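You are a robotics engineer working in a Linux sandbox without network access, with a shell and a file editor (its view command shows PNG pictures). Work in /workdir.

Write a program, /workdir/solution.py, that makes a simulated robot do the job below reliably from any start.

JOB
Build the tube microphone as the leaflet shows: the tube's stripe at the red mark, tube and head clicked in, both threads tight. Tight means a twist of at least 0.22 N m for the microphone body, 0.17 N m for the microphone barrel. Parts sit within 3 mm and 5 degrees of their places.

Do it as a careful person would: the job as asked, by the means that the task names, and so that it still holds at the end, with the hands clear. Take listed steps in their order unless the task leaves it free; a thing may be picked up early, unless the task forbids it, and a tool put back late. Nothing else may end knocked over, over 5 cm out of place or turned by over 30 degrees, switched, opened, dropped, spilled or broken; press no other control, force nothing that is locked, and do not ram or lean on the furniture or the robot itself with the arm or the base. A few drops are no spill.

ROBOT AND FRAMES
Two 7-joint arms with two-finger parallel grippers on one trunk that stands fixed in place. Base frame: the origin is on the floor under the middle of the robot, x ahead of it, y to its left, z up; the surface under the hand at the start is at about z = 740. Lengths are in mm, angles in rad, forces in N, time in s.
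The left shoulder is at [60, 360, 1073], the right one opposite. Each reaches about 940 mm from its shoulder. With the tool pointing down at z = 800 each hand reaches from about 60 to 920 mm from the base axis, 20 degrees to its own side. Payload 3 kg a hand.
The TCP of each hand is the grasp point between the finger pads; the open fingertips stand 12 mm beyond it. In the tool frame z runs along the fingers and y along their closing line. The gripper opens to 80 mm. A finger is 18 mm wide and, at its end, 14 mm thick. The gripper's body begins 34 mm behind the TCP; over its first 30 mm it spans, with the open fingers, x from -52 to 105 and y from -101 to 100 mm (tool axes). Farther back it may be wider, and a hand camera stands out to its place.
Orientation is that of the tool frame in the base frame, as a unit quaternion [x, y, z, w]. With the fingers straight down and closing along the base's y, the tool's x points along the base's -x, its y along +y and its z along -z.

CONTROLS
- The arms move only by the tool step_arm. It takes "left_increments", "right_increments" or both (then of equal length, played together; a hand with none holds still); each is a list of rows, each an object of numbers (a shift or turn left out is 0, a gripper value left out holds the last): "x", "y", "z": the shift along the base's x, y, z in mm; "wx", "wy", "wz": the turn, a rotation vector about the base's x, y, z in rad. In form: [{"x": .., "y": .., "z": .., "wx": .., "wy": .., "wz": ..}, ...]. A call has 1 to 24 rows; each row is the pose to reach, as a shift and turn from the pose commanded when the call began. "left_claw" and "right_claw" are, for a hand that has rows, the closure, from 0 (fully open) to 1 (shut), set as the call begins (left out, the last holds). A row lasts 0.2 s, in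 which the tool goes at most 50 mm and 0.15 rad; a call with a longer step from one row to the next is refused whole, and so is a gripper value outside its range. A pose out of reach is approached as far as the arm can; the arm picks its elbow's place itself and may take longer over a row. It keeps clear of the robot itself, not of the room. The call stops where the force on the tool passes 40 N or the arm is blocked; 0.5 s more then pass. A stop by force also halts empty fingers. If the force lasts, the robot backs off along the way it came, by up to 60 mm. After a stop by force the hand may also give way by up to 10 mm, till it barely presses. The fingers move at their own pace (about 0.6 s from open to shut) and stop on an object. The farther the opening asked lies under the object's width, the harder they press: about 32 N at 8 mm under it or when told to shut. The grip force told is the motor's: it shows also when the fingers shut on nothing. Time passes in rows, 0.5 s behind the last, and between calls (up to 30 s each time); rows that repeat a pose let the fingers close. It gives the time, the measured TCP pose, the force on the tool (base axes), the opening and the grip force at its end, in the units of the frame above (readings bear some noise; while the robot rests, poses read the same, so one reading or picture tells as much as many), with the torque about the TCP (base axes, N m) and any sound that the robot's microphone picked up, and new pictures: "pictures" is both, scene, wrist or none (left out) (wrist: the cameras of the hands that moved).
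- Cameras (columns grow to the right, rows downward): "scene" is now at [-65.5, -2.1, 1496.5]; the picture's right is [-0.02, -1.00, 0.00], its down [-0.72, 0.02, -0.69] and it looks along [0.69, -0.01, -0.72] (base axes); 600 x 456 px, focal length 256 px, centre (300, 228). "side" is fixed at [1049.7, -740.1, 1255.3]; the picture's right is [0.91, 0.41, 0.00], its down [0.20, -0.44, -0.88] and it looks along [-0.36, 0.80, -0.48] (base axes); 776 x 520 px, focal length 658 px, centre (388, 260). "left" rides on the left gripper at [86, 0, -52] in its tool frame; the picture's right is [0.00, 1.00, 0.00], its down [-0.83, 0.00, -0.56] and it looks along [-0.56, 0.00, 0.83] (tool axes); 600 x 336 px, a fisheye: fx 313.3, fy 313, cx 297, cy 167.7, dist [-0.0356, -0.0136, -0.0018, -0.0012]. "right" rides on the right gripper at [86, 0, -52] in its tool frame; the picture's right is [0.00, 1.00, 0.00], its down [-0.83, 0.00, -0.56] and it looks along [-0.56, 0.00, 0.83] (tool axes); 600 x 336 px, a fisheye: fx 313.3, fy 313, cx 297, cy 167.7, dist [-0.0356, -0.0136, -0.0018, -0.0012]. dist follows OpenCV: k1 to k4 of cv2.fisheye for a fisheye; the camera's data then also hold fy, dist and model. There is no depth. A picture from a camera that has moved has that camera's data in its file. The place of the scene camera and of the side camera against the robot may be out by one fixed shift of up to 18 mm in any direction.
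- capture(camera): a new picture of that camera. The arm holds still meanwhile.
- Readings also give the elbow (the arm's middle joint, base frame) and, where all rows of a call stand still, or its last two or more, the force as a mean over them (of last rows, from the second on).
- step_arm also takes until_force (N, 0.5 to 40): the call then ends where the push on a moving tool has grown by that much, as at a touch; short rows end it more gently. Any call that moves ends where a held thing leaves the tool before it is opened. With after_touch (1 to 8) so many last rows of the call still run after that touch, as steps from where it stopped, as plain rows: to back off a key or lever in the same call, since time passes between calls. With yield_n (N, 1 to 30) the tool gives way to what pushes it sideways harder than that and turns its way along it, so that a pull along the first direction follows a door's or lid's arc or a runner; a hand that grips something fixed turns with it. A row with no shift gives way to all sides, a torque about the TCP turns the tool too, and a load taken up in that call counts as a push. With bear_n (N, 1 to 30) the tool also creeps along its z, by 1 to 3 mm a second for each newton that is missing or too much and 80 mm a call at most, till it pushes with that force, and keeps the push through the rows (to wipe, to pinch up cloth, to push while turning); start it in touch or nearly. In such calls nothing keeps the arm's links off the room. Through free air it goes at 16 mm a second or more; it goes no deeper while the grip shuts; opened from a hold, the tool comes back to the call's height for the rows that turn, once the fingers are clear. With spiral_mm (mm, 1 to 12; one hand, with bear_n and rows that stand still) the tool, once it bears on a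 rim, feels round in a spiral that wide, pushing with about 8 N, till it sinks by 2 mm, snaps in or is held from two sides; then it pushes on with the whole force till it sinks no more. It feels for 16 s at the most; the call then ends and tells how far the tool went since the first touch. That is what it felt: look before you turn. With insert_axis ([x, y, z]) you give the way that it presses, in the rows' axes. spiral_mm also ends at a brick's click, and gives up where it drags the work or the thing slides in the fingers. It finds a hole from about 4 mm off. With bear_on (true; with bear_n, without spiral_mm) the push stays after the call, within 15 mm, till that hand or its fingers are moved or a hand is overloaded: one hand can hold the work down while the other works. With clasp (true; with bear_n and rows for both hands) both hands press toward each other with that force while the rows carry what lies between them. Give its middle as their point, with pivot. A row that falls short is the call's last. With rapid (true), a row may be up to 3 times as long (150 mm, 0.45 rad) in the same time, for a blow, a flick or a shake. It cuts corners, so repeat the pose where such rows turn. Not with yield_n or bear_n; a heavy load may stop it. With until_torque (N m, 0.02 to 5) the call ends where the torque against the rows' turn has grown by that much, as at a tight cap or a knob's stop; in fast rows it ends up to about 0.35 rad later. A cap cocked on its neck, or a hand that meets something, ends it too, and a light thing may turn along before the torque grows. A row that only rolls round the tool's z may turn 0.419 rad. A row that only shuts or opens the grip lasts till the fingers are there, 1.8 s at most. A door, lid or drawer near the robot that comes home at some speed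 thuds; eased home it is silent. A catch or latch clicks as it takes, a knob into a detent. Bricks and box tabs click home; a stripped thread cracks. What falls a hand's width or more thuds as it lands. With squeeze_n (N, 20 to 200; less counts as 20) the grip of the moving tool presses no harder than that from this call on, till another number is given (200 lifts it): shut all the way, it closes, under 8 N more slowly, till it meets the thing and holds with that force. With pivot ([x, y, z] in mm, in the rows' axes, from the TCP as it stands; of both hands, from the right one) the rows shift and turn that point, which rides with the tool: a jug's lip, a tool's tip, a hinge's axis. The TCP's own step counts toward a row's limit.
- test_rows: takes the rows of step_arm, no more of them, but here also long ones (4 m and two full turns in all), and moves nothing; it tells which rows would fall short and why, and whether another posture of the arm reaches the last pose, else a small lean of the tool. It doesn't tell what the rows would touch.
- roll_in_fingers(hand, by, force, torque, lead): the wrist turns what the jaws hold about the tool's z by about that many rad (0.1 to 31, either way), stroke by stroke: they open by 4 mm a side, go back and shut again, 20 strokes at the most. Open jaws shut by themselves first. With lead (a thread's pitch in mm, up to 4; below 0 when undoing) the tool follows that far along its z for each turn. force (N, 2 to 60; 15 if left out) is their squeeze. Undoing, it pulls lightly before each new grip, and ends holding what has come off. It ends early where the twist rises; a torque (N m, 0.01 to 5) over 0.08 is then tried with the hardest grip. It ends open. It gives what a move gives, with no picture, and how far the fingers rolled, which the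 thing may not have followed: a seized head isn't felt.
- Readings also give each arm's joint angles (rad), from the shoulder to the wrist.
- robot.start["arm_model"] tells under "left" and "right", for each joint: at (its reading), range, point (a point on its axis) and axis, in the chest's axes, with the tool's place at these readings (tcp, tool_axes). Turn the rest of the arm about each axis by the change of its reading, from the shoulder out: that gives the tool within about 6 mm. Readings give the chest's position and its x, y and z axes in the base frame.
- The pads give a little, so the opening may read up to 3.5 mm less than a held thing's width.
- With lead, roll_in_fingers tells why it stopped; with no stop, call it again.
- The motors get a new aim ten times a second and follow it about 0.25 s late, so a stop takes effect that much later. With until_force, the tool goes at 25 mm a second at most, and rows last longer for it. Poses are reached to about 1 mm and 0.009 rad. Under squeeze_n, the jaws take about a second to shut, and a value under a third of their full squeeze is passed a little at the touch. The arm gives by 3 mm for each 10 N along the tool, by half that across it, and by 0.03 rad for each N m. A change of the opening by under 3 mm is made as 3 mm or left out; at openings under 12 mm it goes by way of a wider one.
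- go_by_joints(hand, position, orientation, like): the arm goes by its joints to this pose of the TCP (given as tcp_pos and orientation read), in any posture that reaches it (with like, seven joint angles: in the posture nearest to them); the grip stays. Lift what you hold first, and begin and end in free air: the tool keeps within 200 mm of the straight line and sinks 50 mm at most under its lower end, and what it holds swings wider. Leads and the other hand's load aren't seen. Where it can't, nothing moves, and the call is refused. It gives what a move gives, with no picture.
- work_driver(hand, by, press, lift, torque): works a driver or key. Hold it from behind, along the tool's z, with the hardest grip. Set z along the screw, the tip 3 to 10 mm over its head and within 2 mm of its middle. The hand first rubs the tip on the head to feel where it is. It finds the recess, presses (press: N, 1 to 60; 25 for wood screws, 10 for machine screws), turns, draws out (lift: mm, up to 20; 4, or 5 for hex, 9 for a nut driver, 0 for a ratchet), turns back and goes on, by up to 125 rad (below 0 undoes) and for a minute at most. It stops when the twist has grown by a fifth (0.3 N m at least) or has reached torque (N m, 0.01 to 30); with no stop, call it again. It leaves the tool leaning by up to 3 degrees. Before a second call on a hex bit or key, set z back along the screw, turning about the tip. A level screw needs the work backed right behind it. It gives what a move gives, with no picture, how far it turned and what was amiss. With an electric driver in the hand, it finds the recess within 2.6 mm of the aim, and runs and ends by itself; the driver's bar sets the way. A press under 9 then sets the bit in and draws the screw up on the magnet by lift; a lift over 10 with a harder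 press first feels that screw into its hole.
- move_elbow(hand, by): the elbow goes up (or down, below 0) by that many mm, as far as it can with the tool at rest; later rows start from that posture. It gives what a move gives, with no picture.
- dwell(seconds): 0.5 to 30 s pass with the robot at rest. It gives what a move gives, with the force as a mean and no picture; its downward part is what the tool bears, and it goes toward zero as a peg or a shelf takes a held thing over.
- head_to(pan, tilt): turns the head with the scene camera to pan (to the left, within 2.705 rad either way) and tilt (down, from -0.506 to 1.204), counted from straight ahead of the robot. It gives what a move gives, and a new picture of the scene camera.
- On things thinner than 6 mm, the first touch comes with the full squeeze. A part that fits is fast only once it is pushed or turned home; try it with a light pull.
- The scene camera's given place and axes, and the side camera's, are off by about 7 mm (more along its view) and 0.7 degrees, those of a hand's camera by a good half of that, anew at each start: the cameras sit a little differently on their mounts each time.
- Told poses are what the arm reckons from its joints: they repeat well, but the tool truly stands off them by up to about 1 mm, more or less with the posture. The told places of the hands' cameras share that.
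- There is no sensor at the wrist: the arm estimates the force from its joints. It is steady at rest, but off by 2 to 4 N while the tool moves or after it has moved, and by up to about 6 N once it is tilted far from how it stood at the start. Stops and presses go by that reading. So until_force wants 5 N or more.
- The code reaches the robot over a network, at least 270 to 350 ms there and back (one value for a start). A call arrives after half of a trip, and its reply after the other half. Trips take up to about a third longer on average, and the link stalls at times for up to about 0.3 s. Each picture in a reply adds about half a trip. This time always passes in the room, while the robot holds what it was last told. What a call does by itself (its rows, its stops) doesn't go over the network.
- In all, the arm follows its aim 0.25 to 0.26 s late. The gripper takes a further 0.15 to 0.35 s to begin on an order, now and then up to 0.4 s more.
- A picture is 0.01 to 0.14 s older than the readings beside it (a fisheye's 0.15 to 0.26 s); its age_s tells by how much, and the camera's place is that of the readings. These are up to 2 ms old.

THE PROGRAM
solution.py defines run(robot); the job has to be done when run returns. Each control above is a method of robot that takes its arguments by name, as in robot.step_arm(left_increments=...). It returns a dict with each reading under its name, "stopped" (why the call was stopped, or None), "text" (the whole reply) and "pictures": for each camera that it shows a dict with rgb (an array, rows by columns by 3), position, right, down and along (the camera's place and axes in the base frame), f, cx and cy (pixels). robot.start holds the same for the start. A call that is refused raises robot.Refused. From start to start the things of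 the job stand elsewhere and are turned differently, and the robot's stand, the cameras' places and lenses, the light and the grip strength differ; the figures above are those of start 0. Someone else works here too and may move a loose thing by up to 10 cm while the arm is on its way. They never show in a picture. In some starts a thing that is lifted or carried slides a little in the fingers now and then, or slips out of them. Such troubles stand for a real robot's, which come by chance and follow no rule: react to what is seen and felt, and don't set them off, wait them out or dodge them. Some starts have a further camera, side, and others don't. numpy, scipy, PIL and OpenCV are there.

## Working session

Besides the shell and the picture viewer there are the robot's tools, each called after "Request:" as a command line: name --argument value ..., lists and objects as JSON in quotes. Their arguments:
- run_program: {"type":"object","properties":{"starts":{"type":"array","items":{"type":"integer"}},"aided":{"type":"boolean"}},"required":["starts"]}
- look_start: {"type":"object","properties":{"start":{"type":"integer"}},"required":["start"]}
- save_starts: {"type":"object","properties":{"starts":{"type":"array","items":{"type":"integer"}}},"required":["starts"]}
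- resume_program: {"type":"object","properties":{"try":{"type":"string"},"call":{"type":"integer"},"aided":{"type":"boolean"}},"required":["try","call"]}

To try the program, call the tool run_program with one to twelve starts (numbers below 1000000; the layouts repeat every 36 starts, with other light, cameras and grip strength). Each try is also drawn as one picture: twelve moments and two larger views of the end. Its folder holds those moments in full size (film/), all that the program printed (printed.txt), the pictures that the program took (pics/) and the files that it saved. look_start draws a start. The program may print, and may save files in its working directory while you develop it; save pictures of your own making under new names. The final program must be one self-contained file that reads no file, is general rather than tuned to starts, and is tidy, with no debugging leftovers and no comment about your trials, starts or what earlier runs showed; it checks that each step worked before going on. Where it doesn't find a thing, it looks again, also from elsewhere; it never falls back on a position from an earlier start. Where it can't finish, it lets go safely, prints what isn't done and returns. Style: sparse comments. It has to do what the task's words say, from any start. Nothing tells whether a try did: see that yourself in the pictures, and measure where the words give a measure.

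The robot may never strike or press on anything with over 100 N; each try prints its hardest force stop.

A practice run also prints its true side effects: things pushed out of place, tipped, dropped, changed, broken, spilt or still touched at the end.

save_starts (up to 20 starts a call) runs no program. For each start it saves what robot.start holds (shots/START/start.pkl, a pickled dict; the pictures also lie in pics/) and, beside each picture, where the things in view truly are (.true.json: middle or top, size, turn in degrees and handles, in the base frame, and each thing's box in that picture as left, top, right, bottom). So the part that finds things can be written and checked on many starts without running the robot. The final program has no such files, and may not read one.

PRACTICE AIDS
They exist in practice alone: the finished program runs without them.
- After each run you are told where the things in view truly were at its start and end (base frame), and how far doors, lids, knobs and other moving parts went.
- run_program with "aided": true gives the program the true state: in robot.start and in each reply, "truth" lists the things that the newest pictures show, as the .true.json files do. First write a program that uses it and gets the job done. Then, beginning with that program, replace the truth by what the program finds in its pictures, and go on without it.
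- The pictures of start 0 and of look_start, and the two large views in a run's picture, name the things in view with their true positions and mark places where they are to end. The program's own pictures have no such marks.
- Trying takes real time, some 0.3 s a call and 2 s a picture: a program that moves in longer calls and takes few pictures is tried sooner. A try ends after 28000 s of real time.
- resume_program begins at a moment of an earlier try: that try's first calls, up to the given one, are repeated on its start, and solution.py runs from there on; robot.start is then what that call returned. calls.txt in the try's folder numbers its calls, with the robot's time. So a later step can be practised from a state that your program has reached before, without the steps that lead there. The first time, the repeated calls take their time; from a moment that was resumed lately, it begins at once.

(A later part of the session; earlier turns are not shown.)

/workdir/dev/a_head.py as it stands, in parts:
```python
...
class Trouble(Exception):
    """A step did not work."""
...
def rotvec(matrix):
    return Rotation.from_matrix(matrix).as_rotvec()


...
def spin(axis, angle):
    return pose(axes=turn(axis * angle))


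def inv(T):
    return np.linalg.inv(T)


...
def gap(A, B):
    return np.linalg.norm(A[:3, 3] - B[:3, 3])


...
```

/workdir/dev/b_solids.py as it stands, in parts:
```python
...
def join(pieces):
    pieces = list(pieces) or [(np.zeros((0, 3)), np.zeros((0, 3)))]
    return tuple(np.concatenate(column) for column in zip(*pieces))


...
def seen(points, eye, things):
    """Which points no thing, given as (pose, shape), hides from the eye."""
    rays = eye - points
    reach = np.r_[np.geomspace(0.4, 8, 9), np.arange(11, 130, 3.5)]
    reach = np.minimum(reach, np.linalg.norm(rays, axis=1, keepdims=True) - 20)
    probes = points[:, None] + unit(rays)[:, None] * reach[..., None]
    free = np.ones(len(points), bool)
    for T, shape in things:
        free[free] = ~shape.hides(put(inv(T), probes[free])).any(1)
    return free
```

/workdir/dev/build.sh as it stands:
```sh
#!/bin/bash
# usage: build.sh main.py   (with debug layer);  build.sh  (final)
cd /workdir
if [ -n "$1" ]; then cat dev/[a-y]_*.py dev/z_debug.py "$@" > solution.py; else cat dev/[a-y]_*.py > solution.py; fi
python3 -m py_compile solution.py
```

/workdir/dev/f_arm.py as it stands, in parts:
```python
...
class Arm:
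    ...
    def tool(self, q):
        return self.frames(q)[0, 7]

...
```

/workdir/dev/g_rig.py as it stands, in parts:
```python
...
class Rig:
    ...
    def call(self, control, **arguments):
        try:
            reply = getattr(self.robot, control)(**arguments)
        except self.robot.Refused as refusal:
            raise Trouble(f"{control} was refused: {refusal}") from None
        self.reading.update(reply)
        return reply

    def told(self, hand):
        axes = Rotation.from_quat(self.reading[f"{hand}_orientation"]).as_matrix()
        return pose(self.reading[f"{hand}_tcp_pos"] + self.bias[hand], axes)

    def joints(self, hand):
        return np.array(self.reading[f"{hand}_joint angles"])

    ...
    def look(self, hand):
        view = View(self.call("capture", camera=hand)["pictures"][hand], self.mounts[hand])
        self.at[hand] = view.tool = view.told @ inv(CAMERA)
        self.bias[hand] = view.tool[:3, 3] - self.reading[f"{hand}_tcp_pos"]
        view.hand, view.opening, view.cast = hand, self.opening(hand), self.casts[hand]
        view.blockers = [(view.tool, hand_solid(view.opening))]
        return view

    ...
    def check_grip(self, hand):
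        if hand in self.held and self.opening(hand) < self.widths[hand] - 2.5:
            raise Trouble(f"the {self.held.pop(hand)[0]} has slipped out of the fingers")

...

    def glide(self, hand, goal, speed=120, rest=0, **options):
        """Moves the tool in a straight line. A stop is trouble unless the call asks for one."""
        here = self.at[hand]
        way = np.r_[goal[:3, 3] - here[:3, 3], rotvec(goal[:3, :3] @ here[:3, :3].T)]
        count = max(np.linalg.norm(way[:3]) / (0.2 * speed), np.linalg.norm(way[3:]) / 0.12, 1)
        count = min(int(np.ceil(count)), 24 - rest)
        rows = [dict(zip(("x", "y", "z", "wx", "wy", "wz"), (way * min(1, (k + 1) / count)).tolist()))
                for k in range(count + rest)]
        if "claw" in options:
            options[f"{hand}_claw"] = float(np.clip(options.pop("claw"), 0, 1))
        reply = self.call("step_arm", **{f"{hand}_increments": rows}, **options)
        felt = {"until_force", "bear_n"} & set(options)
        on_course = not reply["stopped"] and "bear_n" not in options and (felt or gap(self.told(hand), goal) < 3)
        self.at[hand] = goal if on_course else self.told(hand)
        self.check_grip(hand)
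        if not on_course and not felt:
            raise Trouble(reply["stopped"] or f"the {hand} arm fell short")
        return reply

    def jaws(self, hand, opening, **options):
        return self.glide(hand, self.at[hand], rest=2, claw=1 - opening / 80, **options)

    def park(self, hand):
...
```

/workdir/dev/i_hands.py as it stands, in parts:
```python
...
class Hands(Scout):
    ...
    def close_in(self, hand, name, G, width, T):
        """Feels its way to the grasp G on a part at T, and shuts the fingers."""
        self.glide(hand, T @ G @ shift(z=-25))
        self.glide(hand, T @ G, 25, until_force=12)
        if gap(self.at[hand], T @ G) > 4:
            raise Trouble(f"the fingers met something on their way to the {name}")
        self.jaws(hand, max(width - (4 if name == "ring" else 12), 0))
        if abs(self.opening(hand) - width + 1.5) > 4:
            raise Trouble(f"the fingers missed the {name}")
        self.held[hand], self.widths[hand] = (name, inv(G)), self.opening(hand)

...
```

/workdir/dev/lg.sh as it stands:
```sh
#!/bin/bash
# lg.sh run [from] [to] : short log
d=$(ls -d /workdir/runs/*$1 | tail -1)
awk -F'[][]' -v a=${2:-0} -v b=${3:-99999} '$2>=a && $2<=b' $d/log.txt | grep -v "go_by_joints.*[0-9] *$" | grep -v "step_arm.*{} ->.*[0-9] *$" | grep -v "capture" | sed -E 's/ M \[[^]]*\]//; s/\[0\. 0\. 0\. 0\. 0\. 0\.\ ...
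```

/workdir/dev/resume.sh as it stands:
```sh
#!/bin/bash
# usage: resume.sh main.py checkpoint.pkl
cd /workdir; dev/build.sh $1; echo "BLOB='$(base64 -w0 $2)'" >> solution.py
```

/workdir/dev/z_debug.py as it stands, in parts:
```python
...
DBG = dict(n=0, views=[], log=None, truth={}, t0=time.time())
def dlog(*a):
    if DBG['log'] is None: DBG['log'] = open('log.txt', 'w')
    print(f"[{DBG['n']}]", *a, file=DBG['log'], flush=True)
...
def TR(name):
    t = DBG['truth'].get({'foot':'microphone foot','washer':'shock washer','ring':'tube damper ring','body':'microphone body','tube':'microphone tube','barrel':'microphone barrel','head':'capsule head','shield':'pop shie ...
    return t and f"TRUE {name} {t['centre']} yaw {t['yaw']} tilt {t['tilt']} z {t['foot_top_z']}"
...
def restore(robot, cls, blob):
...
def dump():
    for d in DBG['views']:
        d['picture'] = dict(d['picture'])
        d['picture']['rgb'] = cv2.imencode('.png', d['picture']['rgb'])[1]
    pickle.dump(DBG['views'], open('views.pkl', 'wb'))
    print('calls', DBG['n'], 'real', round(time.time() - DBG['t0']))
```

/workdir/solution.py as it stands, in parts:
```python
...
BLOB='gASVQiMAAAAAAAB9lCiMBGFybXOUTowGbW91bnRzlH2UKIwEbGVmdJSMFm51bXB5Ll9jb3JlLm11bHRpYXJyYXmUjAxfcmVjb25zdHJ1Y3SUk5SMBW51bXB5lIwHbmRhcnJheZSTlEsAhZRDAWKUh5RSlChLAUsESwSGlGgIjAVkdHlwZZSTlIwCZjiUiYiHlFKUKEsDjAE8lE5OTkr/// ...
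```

```bash
cd /workdir; dev/lg.sh start83 | grep -v "check_load\|sight_work\|best\|choose\|_claw': 0.[0-4]"
```

```text
[183] fit tube misfit 0.63 at [531.66 13.61 820.67] moved [ 0.09 0.02 -0.24] [ 0.08 0.05 -0. ]
[183] misfit (np.float64(-0.24022459573882315), np.float64(0.6296296296296297))
[191] spot ring True [ 428.49 -231.87 740. ] hd 0 tilt 0
[194] spot ring True [ 383.88 -273.16 740. ] hd 0 tilt 0
[198] spot ring True [ 360.26 -294.46 740. ] hd 0 tilt 0
[202] spot ring True [ 360.05 -294.37 740. ] hd 0 tilt 0
[205] spot ring True [ 360.21 -294.69 740. ] hd 0 tilt 0
[209] t460 step_arm left [ 0. -0. -25. 0. 0. 0.] {'until_force': 12} -> [ 361.2 -295.7 752.8] F [ 0.9 -0.6 -0.4] w 54.5 0.0 
[210] t461 step_arm left {'left_claw': 0.56} -> [ 361.1 -295.8 753. ] F [ 1. -0.9 0. ] w 35.1 2.1 
[211] CHECKPOINT took_ring
[214] fit ring <genexpr> 0.49 at [530.82 14.08 908.89] moved [ 0.16 0.04 -0.15] [-0. -0. 0.]
[214] fit ring <genexpr> 0.59 at [531.27 13.18 908.59] moved [-0.85 0.03 0.15] [ 0. -1.14 -0. ]
[216] fit ring <genexpr> 0.43 at [530.11 15.59 889.9 ] moved [-0.2 0.02 0.17] [-0. -0. 0.]
[216] fit ring <genexpr> 0.47 at [530.23 15.4 889.71] moved [-0.42 0.04 0.36] [-0. 0.1 -0. ]
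[218] fit ring <genexpr> 0.44 at [529.71 15.6 883.06] moved [ 0.36 -0.03 -0.29] [-0. -0. 0.]
[218] fit ring <genexpr> 0.56 at [530.14 14.77 882.74] moved [-0.58 -0.02 0.03] [ 0. -1.23 0. ]
[220] t477 step_arm left [ 0. 0. -49. 0. 0. 0.] {'until_force': 7} -> [531.1 15. 851. ] F [ 0.6 -0.4 1.5] w 37.7 11.9 stopped in row 17 (left hand): felt; 
[220] height 1.3987075943047103
[220] CHECKPOINT set_ring
[221] TRUE ring [531.0, 15.0, 844.0] yaw -6.0 tilt 0 z [838.0, 850.0]
[222] t485 step_arm left {'bear_n': 12, 'spiral_mm': 3, 'insert_axis': [0, 0, -1]} -> [530.4 14.8 848.6] F [ 0.2 -0.1 1.3] w 37.4 11.3 the left tool went since the first touch: [-0.4, -0.1, -2.4] stopped in row 3 (left hand): it sank and bears again, or is held from two sides; 
[222] height -0.2577165276896949
[222] CHECKPOINT felt_ring
[223] TRUE ring [531.0, 15.0, 844.0] yaw -3.0 tilt 0 z [838.0, 850.0]
[226] fit ring misfit 0.71 at [529.98 15.59 836.31] moved [-0.07 0.1 0.65] [-0.06 0.02 0. ]
[226] misfit (np.float64(0.6518819014536348), np.float64(0.7111111111111111)) TRUE ring [531.0, 15.0, 844.0] yaw -3.0 tilt 0 z [838.0, 850.0]
[226] CHECKPOINT done_ring
[230] spot barrel True [812.62 281.27 765.6 ] hd -126 tilt 90
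[235] spot barrel True [812.46 281.32 765.27] hd -126 tilt 90
[238] spot barrel True [812.51 281.06 765.45] hd -126 tilt 90
[242] t526 step_arm left [ -0. -0. -25. 0. 0. 0.] {'until_force': 12} -> [797.9 259.7 765.4] F [-0.2 -1.5 0.5] w 67.6 0.1 
[243] t527 step_arm left {'left_claw': 0.5} -> [798. 259.7 765.7] F [ 0.1 -1.5 0.6] w 50.8 38.7 
[249] fit barrel <genexpr> 0.61 at [655.24 -50.93 806.21] moved [ 0.11 0. -0.77] [-0. 0. 0.]
[249] fit barrel <genexpr> 0.68 at [655.21 -51.04 806.35] moved [-0.07 0.03 -0.78] [-0. 1.25 0. ]
[253] fit barrel watch 0.65 at [656.09 -53.58 805.49] moved [-0.85 2.01 1.87] [ 0. -0.24 0. ]
[255] fit barrel watch 0.60 at [656.07 -53.61 805.63] moved [-0.98 2. 1.8 ] [ 0. -0.24 0. ]
[258] t550 step_arm right [ 8.44 15.5 -17.7 0. 0. 0. ] {'until_force': 12} -> [ 630.6 -100. 859.8] F [-0.7 -0.2 1.5] w 68.4 0.0 
[259] t552 step_arm right {'right_claw': 0.5} -> [ 630.8 -100.2 859.9] F [-0.4 -0.5 1.8] w 51.0 39.2 
[261] CHECKPOINT took_barrel
[263] fit barrel watch 0.67 at [655.41 -52.18 804.34] moved [1.81 0.5 0.76] [-0. -0.05 0. ]
[270] fit barrel <genexpr> 0.85 at [529.09 15.45 908.37] moved [ 0.68 0.01 -0.35] [0. 0. 0.]
[270] fit barrel <genexpr> 0.86 at [529.03 15.44 907.93] moved [0.74 0. 0.09] [0. 0.33 0. ]
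[272] fit barrel <genexpr> 0.85 at [530.8 14.74 889.85] moved [ 0.09 0.01 -0.08] [ 0. -0. 0.]
[272] fit barrel <genexpr> 0.87 at [530.83 14.74 889.75] moved [0.06 0.01 0.02] [0. 0.05 0. ]
[274] fit barrel <genexpr> 0.85 at [531.88 14.2 882.77] moved [ 0.01 -0. -0.01] [ 0. -0. -0.]
[274] fit barrel <genexpr> 0.85 at [531.89 14.2 882.81] moved [-0.01 0. -0.05] [ 0. -0.04 -0. ]
[276] t584 step_arm right [ 0. 0. -87. 0. 0. 0.] {'until_force': 7} -> [532.4 13.8 878.2] F [ 0.1 -0.1 -1.7] w 51.0 38.9 stopped in row 24 (right hand): felt; 
[276] height 4.728202347353999
[276] CHECKPOINT set_barrel
[277] TRUE barrel [531.0, 14.0, 854.0] yaw -3.0 tilt 0 z [802.0, 906.0]
[278] t602 step_arm right {'bear_n': 12, 'spiral_mm': 3, 'insert_axis': [0, 0, -1]} -> [532.2 13.7 878.2] F [3.9 4.4 1.9] w 51.0 39.2 the right tool went since the first touch: [-0.2, -0.1, 0.0] 
[278] height 5.275042880280807
[278] CHECKPOINT felt_barrel
[279] TRUE barrel [531.0, 14.0, 854.0] yaw -4.0 tilt 0 z [802.0, 906.0]
[280] t655 roll_in_fingers right {'by': 14, 'force': 15, 'torque': 0.27, 'lead': 1.5} -> [531.8 14. 879.7] F [-1.7 -0.7 1.4] w 65.0 0.1 fingers rolled: 13.998 strokes: 6
[281] TRUE barrel [531.0, 14.0, 852.0] yaw -87.0 tilt 0 z [800.0, 904.0]
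[282] t692 roll_in_fingers right {'by': 14, 'force': 15, 'torque': 0.27, 'lead': 1.5} -> [531.6 13.7 879.4] F [-1.2 -2. -0.1] w 65.0 0.0 fingers rolled: 4.712 strokes: 4 stopped: the twist at the wrist rose to the torque asked for
[283] TRUE barrel [531.0, 14.0, 851.0] yaw -15.0 tilt 0 z [799.0, 903.0]
[286] fit barrel misfit 0.75 at [531.15 13.3 799.75] moved [-0.23 -0.35 1.88] [-0.04 0.04 -0. ]
[286] misfit (np.float64(1.8840266258682732), np.float64(0.75)) TRUE barrel [531.0, 14.0, 851.0] yaw -15.0 tilt 0 z [799.0, 903.0]
[286] CHECKPOINT done_barrel
[287] t699 step_arm right {'right_claw': 0.51} -> [530.5 13.4 939.2] F [-0.1 -1.6 -0.8] w 38.9 0.2 
[290] spot head True [ 636.04 -324.1 764.59] hd -80 tilt 89
[293] spot head True [ 635.58 -324.05 764.86] hd -80 tilt 90
[297] t712 step_arm right [ -0. -0.08 -25. 0. 0. 0. ] {'until_force': 12} -> [ 629.5 -292.9 765.2] F [-0.8 -1.6 1.5] w 38.9 0.1 
[298] t714 step_arm right {'right_claw': 0.86} -> [ 629.3 -292.9 765.2] F [-1.2 -1.7 1.6] w 22.0 39.0 
[305] fit head <genexpr> 0.65 at [630.37 199.1 859.57] moved [-0.45 -0.04 0.06] [ 0. -0. -0.]
[305] fit head <genexpr> 0.63 at [630.15 199.54 859.77] moved [-0.94 -0.06 0.28] [ 0. -0.13 -0. ]
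[311] fit head watch 0.64 at [629.35 198.43 858.54] moved [0.8 1.22 0.66] [ 0. 0.08 -0. ]
[313] fit head watch 0.73 at [628.62 199.69 859.63] moved [-1.01 1.26 0.92] [-0. 0.06 -0. ]
[316] t744 step_arm left [ 8.47 -15.47 -17.72 0. 0. 0. ] {'until_force': 12} -> [629.7 199.7 861. ] F [-0.1 1.2 1. ] w 65.8 0.1 
[317] t746 step_arm left {'left_claw': 0.53} -> [629.7 199.5 859.9] F [-1.3 0.4 1.1] w 49.6 39.6 
[319] CHECKPOINT took_head
[321] fit head watch 0.49 at [630.86 199.06 858.24] moved [-0.51 -0.62 1.5 ] [-0. -0.36 0. ]
[328] fit head <genexpr> 0.71 at [530.3 14. 981.29] moved [ 0.23 0.06 -1.2 ] [-0. 0. -0.]
[328] fit head <genexpr> 0.70 at [529.96 14.22 981.69] moved [ 0.64 -0.01 -1.6 ] [-0. -0.02 -0. ]
[330] fit head <genexpr> 0.66 at [528.8 15.82 962.63] moved [ 0.23 -0. -0.19] [-0. 0. -0.]
[330] fit head <genexpr> 0.69 at [528.56 15.96 962.91] moved [ 0.5 -0.07 -0.47] [-0. 0.15 -0. ]
[332] fit head <genexpr> 0.65 at [528.99 16.73 954.75] moved [ 0.35 -0.1 -0.34] [-0. 0. -0.]
[332] fit head <genexpr> 0.67 at [529.24 16.57 954.42] moved [ 0.05 -0.04 -0.01] [-0. 0.27 -0. ]
[334] t775 step_arm left [ 0. 0. -17. 0. 0. 0.] {'until_force': 7} -> [530.9 14.2 944.4] F [ 0.9 -1.7 -2.2] w 49.3 39.5 stopped in row 6 (left hand): felt; 
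[334] height 5.713828862894729
[334] CHECKPOINT set_head
[335] TRUE head [531.0, 14.0, 933.0] yaw -44.0 tilt 1 z [898.0, 969.0]
[336] t785 step_arm left {'bear_n': 25, 'spiral_mm': 3, 'insert_axis': [0, 0, -1]} -> [531.3 16.2 938.8] F [-1.7 0.1 2.2] w 49.3 38.7 the left tool went since the first touch: [0.3, 2.1, -5.3] heard: snap stopped in row 3 (left hand): it sank and bears again, or is held from two sides; 
[336] height -0.34871393573678233
[336] CHECKPOINT felt_head
[337] TRUE head [531.0, 16.0, 928.0] yaw -44.0 tilt 2 z [891.0, 965.0]
[340] fit head misfit 0.81 at [530.49 16.97 938.69] moved [ 0.83 0.73 -1.29] [-0.25 0.08 -0. ]
[340] misfit (np.float64(-1.285700699240806), np.float64(0.8085106382978723)) TRUE head [531.0, 16.0, 928.0] yaw -44.0 tilt 2 z [891.0, 965.0]
[340] CHECKPOINT done_head
[343] t796 step_arm right {'right_claw': 0.68} -> [ 399.7 -519.7 1129.9] F [-0.9 -2.3 1.3] w 26.1 0.1 
[347] fit shield sight 0.55 at [ 709.05 -382.79 741.99] moved [-1.54 -0.35 -0.01] [ 0.06 0. -0.08]
[350] fit shield sight 0.67 at [ 709.77 -382.8 741.99] moved [ 0.72 -0.01 -0. ] [-0.01 0.03 0.12]
[354] t811 step_arm right [ -0.02 0.02 -25. 0. 0. 0. ] {'until_force': 12} -> [ 710.3 -383.2 953.9] F [-0.2 -1.1 1. ] w 26.1 0.1 
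[355] t812 step_arm right {'right_claw': 1.0} -> [ 710.4 -383.1 954. ] F [-0.9 -0.7 1.8] w 9.9 39.1 
[356] CHECKPOINT took_shield
[359] fit shield <genexpr> 0.46 at [610.7 38.12 806.68] moved [0.66 0.03 0.5 ] [-0. 0. -0.]
[359] fit shield <genexpr> 0.59 at [611.36 35.78 804.53] moved [3.09 0.05 2.65] [-0. 1.3 0. ]
[361] fit shield <genexpr> 0.51 at [611.66 36.36 788.4 ] moved [-0.31 0.01 0.48] [0. 0. 0.]
[361] fit shield <genexpr> 0.55 at [611.34 37.69 787.05] moved [-1.64 -0.06 1.86] [ 0. -0.37 0. ]
[363] fit shield <genexpr> 0.59 at [610.62 35.86 780.72] moved [-0.28 -0.06 0.66] [ 0. 0. -0.]
[363] fit shield <genexpr> 0.59 at [610.61 36.05 779.67] moved [-0.45 -0.1 1.72] [ 0. 0.11 -0. ]
[365] t828 step_arm right [ 0. 0. -25. 0. 0. 0.] {'until_force': 7} -> [612.7 33.7 973. ] F [-1.7 -2. 1.5] w 9.9 39.2 
[365] height -1.5057585446436406
[365] CHECKPOINT set_shield
[366] TRUE shield [611.0, 36.0, 871.0] yaw 16.0 tilt 1 z [761.0, 982.0]
[367] t845 step_arm right {'bear_n': 12, 'spiral_mm': 3, 'insert_axis': [0, 0, -1]} -> [612.3 31.6 973.1] F [-1. 0.9 7.1] w 9.9 39.4 the right tool went since the first touch: [-0.6, -2.2, -0.3] 
[367] height -0.8834883028607692
[367] CHECKPOINT felt_shield
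[368] TRUE shield [611.0, 34.0, 871.0] yaw 15.0 tilt 2 z [760.0, 982.0]
[369] t848 step_arm right {'right_claw': 0.62} -> [612.1 30.9 973. ] F [-0.6 -1.2 1. ] w 29.9 0.2 
```

```bash
cd /workdir; python3 dev/sv.py r83 c3 s1.33 b150,36,450,336 218 226 274 332 340 363
cat > dev/main_b.py <<'E'
def run(robot):
    job=restore(robot,Builder,BLOB); hand='right'; DBG['n']=108
    try:
        for tq in (0.12,0.2,0.28,0.35,0.35,0.45,0.55,0.7,0.9,1.2,1.6):
            job.call('roll_in_fingers',hand=hand,by=2.0,force=15,torque=tq,lead=1.5); job.look(hand); dlog(TR('body'),TR('foot'))
    except Trouble as e:
        print('TROUBLE',e)
    finally: dump()
E
dev/resume.sh dev/main_b.py runs/012_start83/cp_99_felt_body.pkl
```

```text
(no output)
```

View /tmp/a.png

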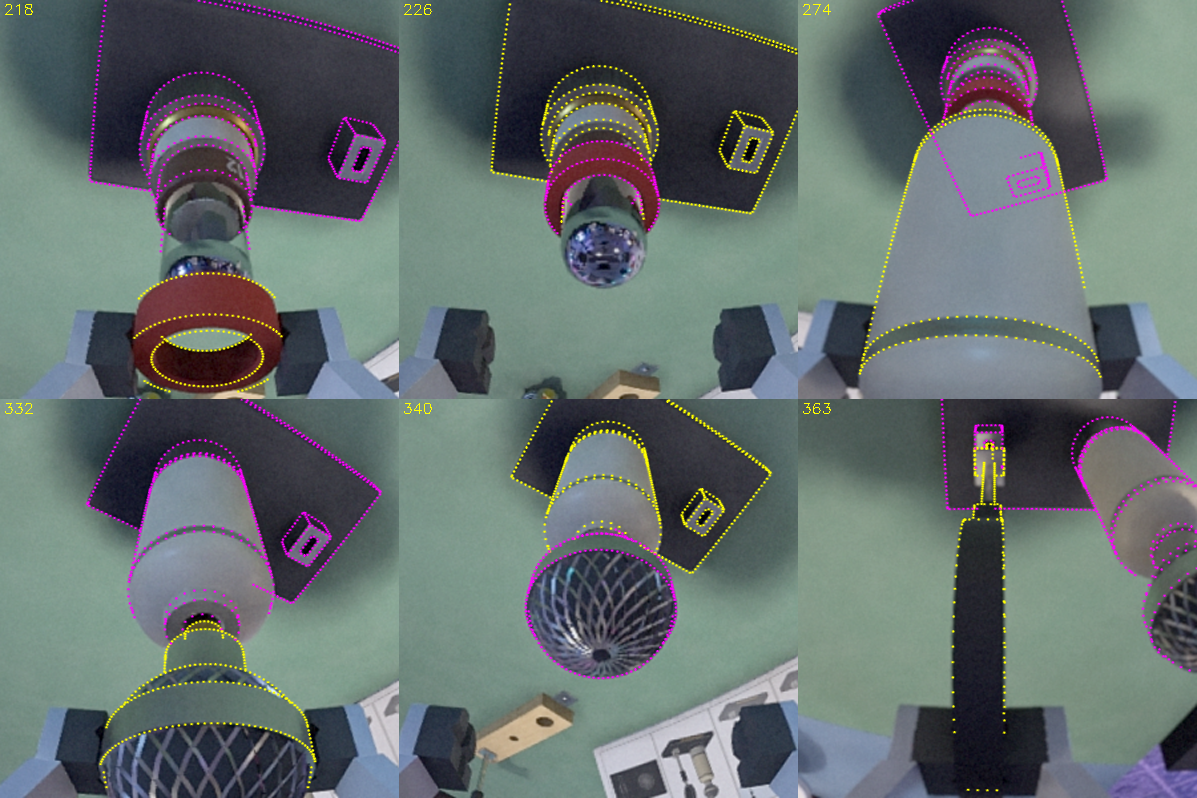

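Request:
resume_program --try "012_start83" --call 108 --aided true

```text
start 83: the program ran to its end; ended at 478 s after 22 calls; force stops 0; side effects: none; picture: runs/016_start83/film.png
truly, at the start (base frame, mm): microphone foot middle [561.0, 23.0, 762.0], turned 16.0 degrees; shock washer middle [563.0, 390.0, 747.0], turned 122.0 degrees; tube damper ring middle [429.0, -233.0, 746.0], turned 4.0 degrees; pop shield middle [710.0, -382.0, 852.0], turned -90.0 degrees; microphone body middle [743.0, -107.0, 764.0], turned 48.0 degrees; microphone tube middle [570.0, -175.0, 756.0], turned -103.0 degrees; microphone barrel middle [783.0, 238.0, 766.0], turned 54.0 degrees; capsule head middle [634.0, -312.0, 765.0], turned 100.0 degrees
truly, at the end (base frame, mm): microphone foot middle [553.0, 18.0, 762.0], turned 6.0 degrees; shock washer middle [523.0, 15.0, 766.0], turned 38.0 degrees; tube damper ring middle [429.0, -233.0, 746.0], turned 4.0 degrees; pop shield middle [710.0, -382.0, 852.0], turned -90.0 degrees; microphone body middle [523.0, 15.0, 797.0], turned 29.0 degrees; microphone tube middle [570.0, -175.0, 756.0], turned -103.0 degrees; microphone barrel middle [783.0, 238.0, 766.0], turned 54.0 degrees; capsule head middle [634.0, -312.0, 765.0], turned 100.0 degrees; leaflet middle [926.0, -75.0, 873.0], turned -96.0 degrees
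calls 130 real 228
```

```bash
cd /workdir; dev/lg.sh start83 | sed -E "s/'by.*'torque'/tq/; s/-> .* w / /; s/tilt.*TRUE//; s/the twist at the wrist//"
```

```text
[109] t302 roll_in_fingers right {tq: 0.12, 'lead': 1.5}  65.5 0.1 fingers rolled: 0.035 strokes: 2 stopped:  rose to the torque asked for
[110] TRUE body [531.0, 15.0, 797.0] yaw 96.0  foot [560.0, 23.0, 762.0] yaw 16.0 tilt 0 z [740.0, 785.0]
[111] t316 roll_in_fingers right {tq: 0.2, 'lead': 1.5}  65.5 0.1 fingers rolled: 0.035 strokes: 2 stopped:  rose to the torque asked for
[112] TRUE body [531.0, 15.0, 797.0] yaw 91.0  foot [560.0, 23.0, 762.0] yaw 16.0 tilt 0 z [740.0, 785.0]
[113] t330 roll_in_fingers right {tq: 0.28, 'lead': 1.5}  65.5 0.0 fingers rolled: 0.017 strokes: 2 stopped:  rose to the torque asked for
[114] TRUE body [531.0, 14.0, 797.0] yaw 78.0  foot [560.0, 23.0, 762.0] yaw 16.0 tilt 0 z [740.0, 785.0]
[115] t343 roll_in_fingers right {tq: 0.35, 'lead': 1.5}  65.5 0.1 fingers rolled: 0.017 strokes: 2 stopped:  rose to the torque asked for
[116] TRUE body [531.0, 14.0, 797.0] yaw 78.0  foot [560.0, 23.0, 762.0] yaw 16.0 tilt 0 z [740.0, 785.0]
[117] t356 roll_in_fingers right {tq: 0.35, 'lead': 1.5}  65.8 0.1 fingers rolled: 0.017 strokes: 2 stopped:  rose to the torque asked for
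[118] TRUE body [531.0, 14.0, 797.0] yaw 75.0  foot [559.0, 22.0, 762.0] yaw 16.0 tilt 0 z [740.0, 785.0]
[119] t370 roll_in_fingers right {tq: 0.45, 'lead': 1.5}  66.4 0.2 fingers rolled: 0.017 strokes: 2 stopped:  rose to the torque asked for
[120] TRUE body [530.0, 14.0, 797.0] yaw 75.0  foot [559.0, 22.0, 762.0] yaw 16.0 tilt 0 z [740.0, 785.0]
[121] t384 roll_in_fingers right {tq: 0.55, 'lead': 1.5}  65.5 0.0 fingers rolled: 0.105 strokes: 2 stopped:  rose to the torque asked for
[122] TRUE body [530.0, 14.0, 797.0] yaw 65.0  foot [559.0, 22.0, 762.0] yaw 16.0 tilt 0 z [740.0, 785.0]
[123] t410 roll_in_fingers right {tq: 0.7, 'lead': 1.5}  65.8 0.1 fingers rolled: 2.007 strokes: 3
[124] TRUE body [528.0, 14.0, 797.0] yaw 46.0  foot [557.0, 21.0, 762.0] yaw 14.0 tilt 0 z [740.0, 785.0]
[125] t436 roll_in_fingers right {tq: 0.9, 'lead': 1.5}  66.4 0.2 fingers rolled: 2.007 strokes: 3
[126] TRUE body [526.0, 15.0, 797.0] yaw 42.0  foot [555.0, 20.0, 762.0] yaw 11.0 tilt 0 z [740.0, 785.0]
[127] t455 roll_in_fingers right {tq: 1.2, 'lead': 1.5}  65.8 0.1 fingers rolled: 2.007 strokes: 2
[128] TRUE body [524.0, 15.0, 797.0] yaw 34.0  foot [554.0, 19.0, 762.0] yaw 8.0 tilt 0 z [740.0, 785.0]
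[129] t478 roll_in_fingers right {tq: 1.6, 'lead': 1.5}  66.4 0.0 fingers rolled: 2.007 strokes: 2
[130] TRUE body [523.0, 15.0, 797.0] yaw 29.0  foot [553.0, 18.0, 762.0] yaw 6.0 tilt 0 z [740.0, 785.0]
```

```bash
cd /workdir; cat > dev/main_b.py <<'E'
def run(robot):
    job=restore(robot,Builder,BLOB); hand='right'; DBG['n']=108
    try:
        job.look(hand); job.jaws(hand,0); print('q7',job.joints(hand)[6])
        a=0; T0=job.told(hand)
        for step in [-15]*3+[5]*22+[-2]*3:
            a+=step
            r=job.glide(hand,job.at[hand]@spin(Z,np.radians(step)),rest=3,pictures='wrist' if a%15==0 else 'none')
            t=DBG['truth']
            print(a,round(np.degrees(rotvec((inv(T0)@job.told(hand))[:3,:3])[2]),1),r['right_moment'],(t['microphone body']['yaw'],t['microphone foot']['yaw']) if a%15==0 else '',end=' | ')
        print([k for k in r if 'right' in k])
    except Trouble as e:
        print('TROUBLE',e)
    finally: dump()
E
dev/resume.sh dev/main_b.py runs/012_start83/cp_99_felt_body.pkl
```

```text
(no output)
```

Request:
resume_program --try "012_start83" --call 108 --aided true

```text
start 83: the program ran to its end; ended at 340 s after 30 calls; force stops 0; side effects: tm body is still touched; picture: runs/017_start83/film.png
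truly, at the start (base frame, mm): microphone foot middle [561.0, 23.0, 762.0], turned 16.0 degrees; shock washer middle [563.0, 390.0, 747.0], turned 122.0 degrees; tube damper ring middle [429.0, -233.0, 746.0], turned 4.0 degrees; pop shield middle [710.0, -382.0, 852.0], turned -90.0 degrees; microphone body middle [743.0, -107.0, 764.0], turned 48.0 degrees; microphone tube middle [570.0, -175.0, 756.0], turned -103.0 degrees; microphone barrel middle [783.0, 238.0, 766.0], turned 54.0 degrees; capsule head middle [634.0, -312.0, 765.0], turned 100.0 degrees
truly, at the end (base frame, mm): microphone foot middle [560.0, 18.0, 762.0], turned 11.0 degrees; shock washer middle [531.0, 12.0, 766.0], turned 43.0 degrees; tube damper ring middle [429.0, -233.0, 746.0], turned 4.0 degrees; pop shield middle [710.0, -382.0, 852.0], turned -90.0 degrees; microphone body middle [531.0, 12.0, 797.0], turned 58.0 degrees; microphone tube middle [570.0, -175.0, 756.0], turned -103.0 degrees; microphone barrel middle [783.0, 238.0, 766.0], turned 54.0 degrees; capsule head middle [634.0, -312.0, 765.0], turned 100.0 degrees; leaflet middle [926.0, -75.0, 873.0], turned -96.0 degrees
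q7 0.579
-15 -14.6 [0.56, -0.19, -0.07] (112.0, 16.0) | -30 -29.5 [0.34, 0.13, -0.01] (127.0, 16.0) | -45 -44.8 [0.42, 0.12, 0.02] (142.0, 16.0) | -40 -39.8 [0.51, 0.26, 0.07]  | -35 -34.9 [-0.58, -0.65, 0.01]  | -30 -29.9 [-0.69, -0.38, 0.11] (128.0, 16.0) | -25 -24.5 [-0.69, -0.59, 0.05]  | -20 -19.7 [-0.72, -0.42, 0.1]  | -15 -14.7 [-0.78, -0.55, -0.01] (113.0, 16.0) | -10 -10.0 [0.16, 0.14, -0.08]  | -5 -4.6 [-0.97, -0.34, -0.08]  | 0 0.1 [-0.38, 0.01, 0.12] (98.0, 16.0) | 5 5.3 [-0.89, -0.21, 0.05]  | 10 10.4 [-0.89, -0.07, -0.07]  | 15 14.8 [0.22, -0.35, 0.35] (84.0, 16.0) | 20 19.7 [-0.68, 0.06, 0.4]  | 25 24.0 [-0.68, 0.19, 0.5]  | 30 29.4 [0.2, -0.14, 0.62] (77.0, 16.0) | 35 34.6 [-0.19, 0.0, 0.53]  | 40 39.8 [-0.14, 0.03, 0.35]  | 45 44.5 [-0.57, 0.39, 0.33] (74.0, 16.0) | 50 49.4 [0.5, -0.86, 0.49]  | 55 54.1 [-0.31, 0.68, 0.7]  | 60 59.6 [-0.35, 0.9, 0.57] (62.0, 12.0) | 65 64.5 [0.44, -1.04, 0.51]  | 63 63.8 [-0.27, 0.73, 0.06]  | 61 62.3 [-0.14, 0.71, -0.43]  | 59 60.5 [0.13, -0.01, -0.75]  | ['right_tcp_pos', 'right_orientation', 'right_ft_force', 'right_mean force', 'right_moment', 'right_grip_width', 'right_finger_force', 'right_joint angles', 'right_elbow', "right joints allow a turn about the tool's z of"]
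calls 138 real 93
```

```bash
cd /workdir; cat > dev/main_b.py <<'E'
def run(robot):
    job=restore(robot,Builder,BLOB); hand='right'; DBG['n']=282
    try:
        job.look(hand); print('q7',job.joints(hand)[6],job.reading['right_moment']); job.jaws(hand,0)
        a=0
        for step in [-10]*4+[4]*25:
            a+=step
            r=job.glide(hand,job.at[hand]@spin(Z,np.radians(step)),rest=2,pictures='wrist' if a%8==0 else 'none')
            t=DBG['truth']
            print(a,r['right_moment'][2],[t['microphone '+k]['yaw'] for k in('barrel','body','foot')] if a%8==0 else '',re.findall('heard.*',r['text']) or '',end=' | ')
        job.jaws(hand,66)
        for tq in (0.5,1.0,1.5):
            r=job.call('roll_in_fingers',hand=hand,by=2.0,force=40,torque=tq,lead=1.5); job.look(hand); print(tq,r['stopped'],[t['microphone '+k]['yaw'] for k in('barrel','body','foot')],re.findall('heard.*',r['text']))
    except Trouble as e:
        print('TROUBLE',e)
    finally: dump()
E
dev/resume.sh dev/main_b.py runs/015_start83/cp_278_felt_barrel.pkl
```

```text
(no output)
```

Request:
resume_program --try "015_start83" --call 282 --aided true

```text
start 83: the program ran to its end; ended at 735 s after 28 calls; force stops 0; side effects: tm barrel is still touched; picture: runs/018_start83/film.png
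truly, at the start (base frame, mm): microphone foot middle [561.0, 23.0, 762.0], turned 16.0 degrees; shock washer middle [563.0, 390.0, 747.0], turned 122.0 degrees; tube damper ring middle [429.0, -233.0, 746.0], turned 4.0 degrees; pop shield middle [710.0, -382.0, 852.0], turned -90.0 degrees; microphone body middle [743.0, -107.0, 764.0], turned 48.0 degrees; microphone tube middle [570.0, -175.0, 756.0], turned -103.0 degrees; microphone barrel middle [783.0, 238.0, 766.0], turned 54.0 degrees; capsule head middle [634.0, -312.0, 765.0], turned 100.0 degrees
truly, at the end (base frame, mm): microphone foot middle [560.0, 22.0, 762.0], turned 13.0 degrees; shock washer middle [531.0, 16.0, 766.0], turned 45.0 degrees; tube damper ring middle [531.0, 16.0, 844.0], turned -36.0 degrees; pop shield middle [710.0, -382.0, 852.0], turned -90.0 degrees; microphone body middle [531.0, 16.0, 797.0], turned 53.0 degrees; microphone tube middle [531.0, 16.0, 843.0], turned 54.0 degrees; microphone barrel middle [531.0, 16.0, 851.0], turned -37.0 degrees; capsule head middle [634.0, -312.0, 765.0], turned 100.0 degrees; leaflet middle [926.0, -75.0, 873.0], turned -96.0 degrees
q7 -0.14 [0.23, -0.13, 0.02]
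-10 -0.01   | -20 0.01   | -30 0.09   | -40 -0.01 [25.0, 68.0, 16.0]  | -36 -0.02   | -32 0.13 [17.0, 68.0, 16.0]  | -28 0.1   | -24 0.09 [9.0, 68.0, 16.0]  | -20 0.17   | -16 0.21 [1.0, 68.0, 16.0]  | -12 0.06   | -8 0.0 [-7.0, 68.0, 16.0]  | -4 0.07   | 0 0.17 [-14.0, 68.0, 16.0]  | 4 0.21   | 8 0.22 [-22.0, 67.0, 16.0]  | 12 0.7   | 16 1.03 [-29.0, 60.0, 16.0]  | 20 1.06   | 24 1.26 [-34.0, 56.0, 15.0]  | 28 0.96   | 32 1.06 [-35.0, 54.0, 14.0]  | 36 0.46   | 40 1.16 [-35.0, 54.0, 14.0]  | 44 1.13   | TROUBLE the right arm fell short
calls 310 real 395
```

```bash
cd /workdir; python3 - <<'E'
s=open('dev/g_rig.py').read()
a=s.index('    def glide('); b=s.index('    def jaws(')
s=s[:a]+'''    def step(self, hand, goal, speed=120, rest=0, **options):
        """One straight move of the tool."""
        here = self.at[hand]
        way = np.r_[goal[:3, 3] - here[:3, 3], rotvec(goal[:3, :3] @ here[:3, :3].T)]
        count = max(np.linalg.norm(way[:3]) / (0.2 * speed), np.linalg.norm(way[3:]) / 0.12, 1)
        count = min(int(np.ceil(count)), 24 - rest)
        rows = [dict(zip(("x", "y", "z", "wx", "wy", "wz"), (way * min(1, (k + 1) / count)).tolist()))
                for k in range(count + rest)]
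        reply = self.call("step_arm", **{f"{hand}_increments": rows}, **options)
        self.at[hand] = self.told(hand) if reply["stopped"] or "bear_n" in options else goal
        self.check_grip(hand)
        return reply

    def glide(self, hand, goal, speed=120):
        """Moves the tool in a straight line through free air."""
        for _ in range(3):
            stopped = self.step(hand, goal, speed)["stopped"]
            if stopped:
                raise Trouble(stopped)
            if gap(self.told(hand), goal) < 3:
                return
            self.at[hand] = self.told(hand)
        raise Trouble(f"the {hand} arm fell short")

'''+s[b:]
s=s.replace('''    def jaws(self, hand, opening, **options):
        return self.glide(hand, self.at[hand], rest=2, claw=1 - opening / 80, **options)
''','''    def jaws(self, hand, opening):
        self.step(hand, self.at[hand], rest=2, **{f"{hand}_claw": float(np.clip(1 - opening / 80, 0, 1))})
''')
open('dev/g_rig.py','w').write(s)
import re
for f in('dev/i_hands.py','dev/j_build.py'):
    s=open(f).read()
    s='\n'.join(l.replace('self.glide(','self.step(') if ('until_force' in l or 'bear_n' in l) else l for l in s.split('\n'))
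    open(f,'w').write(s)
s=open('dev/b_solids.py').read()
s=s.replace("np.arange(11, 130, 3.5)]","np.arange(11, 60, 3.5), np.arange(60, 260, 7)]")
open('dev/b_solids.py','w').write(s)
E
cat > dev/main_b.py <<'E'
def run(robot):
    job=restore(robot,Builder,BLOB); hand='right'; DBG['n']=282; job.held={}
    t=DBG['truth']
    def yaws():
        job.call('capture',camera=hand); return [t.get('microphone '+k,{}).get('yaw') for k in('barrel','body','foot')]
    def tw(step,n,stop=9):
        o=[]
        for _ in range(n):
            r=job.step(hand,job.at[hand]@spin(Z,np.radians(step)),rest=1); o.append(r['right_moment'][2])
            if o[-1]>stop: break
        print(step,o,yaws())
    try:
        job.look(hand); print(job.reading['right_moment'],yaws()); job.jaws(hand,0); print(job.reading['right_moment'])
        tw(-0.7,12); tw(-4,3); tw(1.5,30,0.45); job.jaws(hand,66); print(job.reading['right_moment'],yaws()); job.jaws(hand,0)
        tw(-0.7,14); tw(-4,3); tw(1.5,30,0.8); job.jaws(hand,66); print(job.reading['right_moment'],yaws()); job.jaws(hand,0)
        tw(-0.7,14)
    except Trouble as e:
        print('TROUBLE',e)
    finally: dump()
E
dev/resume.sh dev/main_b.py runs/015_start83/cp_278_felt_barrel.pkl
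```

```text
(no output)
```

Request:
resume_program --try "015_start83" --call 282 --aided true

```text
start 83: the program ran to its end; ended at 808 s after 100 calls; force stops 0; side effects: tm barrel is still touched; picture: runs/019_start83/film.png
truly, at the start (base frame, mm): microphone foot middle [561.0, 23.0, 762.0], turned 16.0 degrees; shock washer middle [563.0, 390.0, 747.0], turned 122.0 degrees; tube damper ring middle [429.0, -233.0, 746.0], turned 4.0 degrees; pop shield middle [710.0, -382.0, 852.0], turned -90.0 degrees; microphone body middle [743.0, -107.0, 764.0], turned 48.0 degrees; microphone tube middle [570.0, -175.0, 756.0], turned -103.0 degrees; microphone barrel middle [783.0, 238.0, 766.0], turned 54.0 degrees; capsule head middle [634.0, -312.0, 765.0], turned 100.0 degrees
truly, at the end (base frame, mm): microphone foot middle [560.0, 23.0, 762.0], turned 16.0 degrees; shock washer middle [531.0, 14.0, 766.0], turned 48.0 degrees; pop shield middle [710.0, -382.0, 852.0], turned -90.0 degrees; microphone body middle [531.0, 14.0, 797.0], turned 63.0 degrees; microphone barrel middle [531.0, 14.0, 851.0], turned -18.0 degrees; capsule head middle [634.0, -312.0, 765.0], turned 100.0 degrees; leaflet middle [926.0, -75.0, 873.0], turned -96.0 degrees
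[0.23, -0.13, 0.02] [-15.0, 68.0, 16.0]
[0.22, -0.14, 0.02]
-0.7 [-0.2, -0.24, -0.2, -0.19, -0.18, -0.21, -0.23, -0.24, -0.23, -0.19, -0.24, -0.19] [-7.0, 69.0, 16.0]
-4 [-0.08, -0.05, -0.1] [5.0, 69.0, 16.0]
1.5 [0.09, 0.15, 0.17, 0.2, 0.19, 0.14, 0.13, 0.15, 0.22, 0.23, 0.24, 0.2, 0.2, 0.25, 0.23, 0.29, 0.31, 0.31, 0.49] [-22.0, 67.0, 16.0]
[0.28, -0.11, 0.07] [-22.0, 67.0, 16.0]
-0.7 [-0.17, -0.28, -0.28, -0.23, -0.28, -0.24, -0.25, -0.32, -0.22, -0.26, -0.24, -0.24, -0.24, -0.22] [-13.0, 69.0, 16.0]
-4 [-0.2, -0.1, -0.11] [-1.0, 69.0, 16.0]
1.5 [0.12, 0.14, 0.14, 0.15, 0.2, 0.26, 0.25, 0.29, 0.31, 0.31, 0.28, 0.3, 0.24, 0.23, 0.39, 0.54, 0.72, 0.76, 0.86] [-28.0, 62.0, 16.0]
[0.06, -0.08, 0.05] [-28.0, 62.0, 16.0]
-0.7 [-0.19, -0.24, -0.2, -0.23, -0.24, -0.25, -0.28, -0.2, -0.2, -0.19, -0.18, -0.18, -0.15, -0.16] [-18.0, 63.0, 16.0]
calls 382 real 251
```

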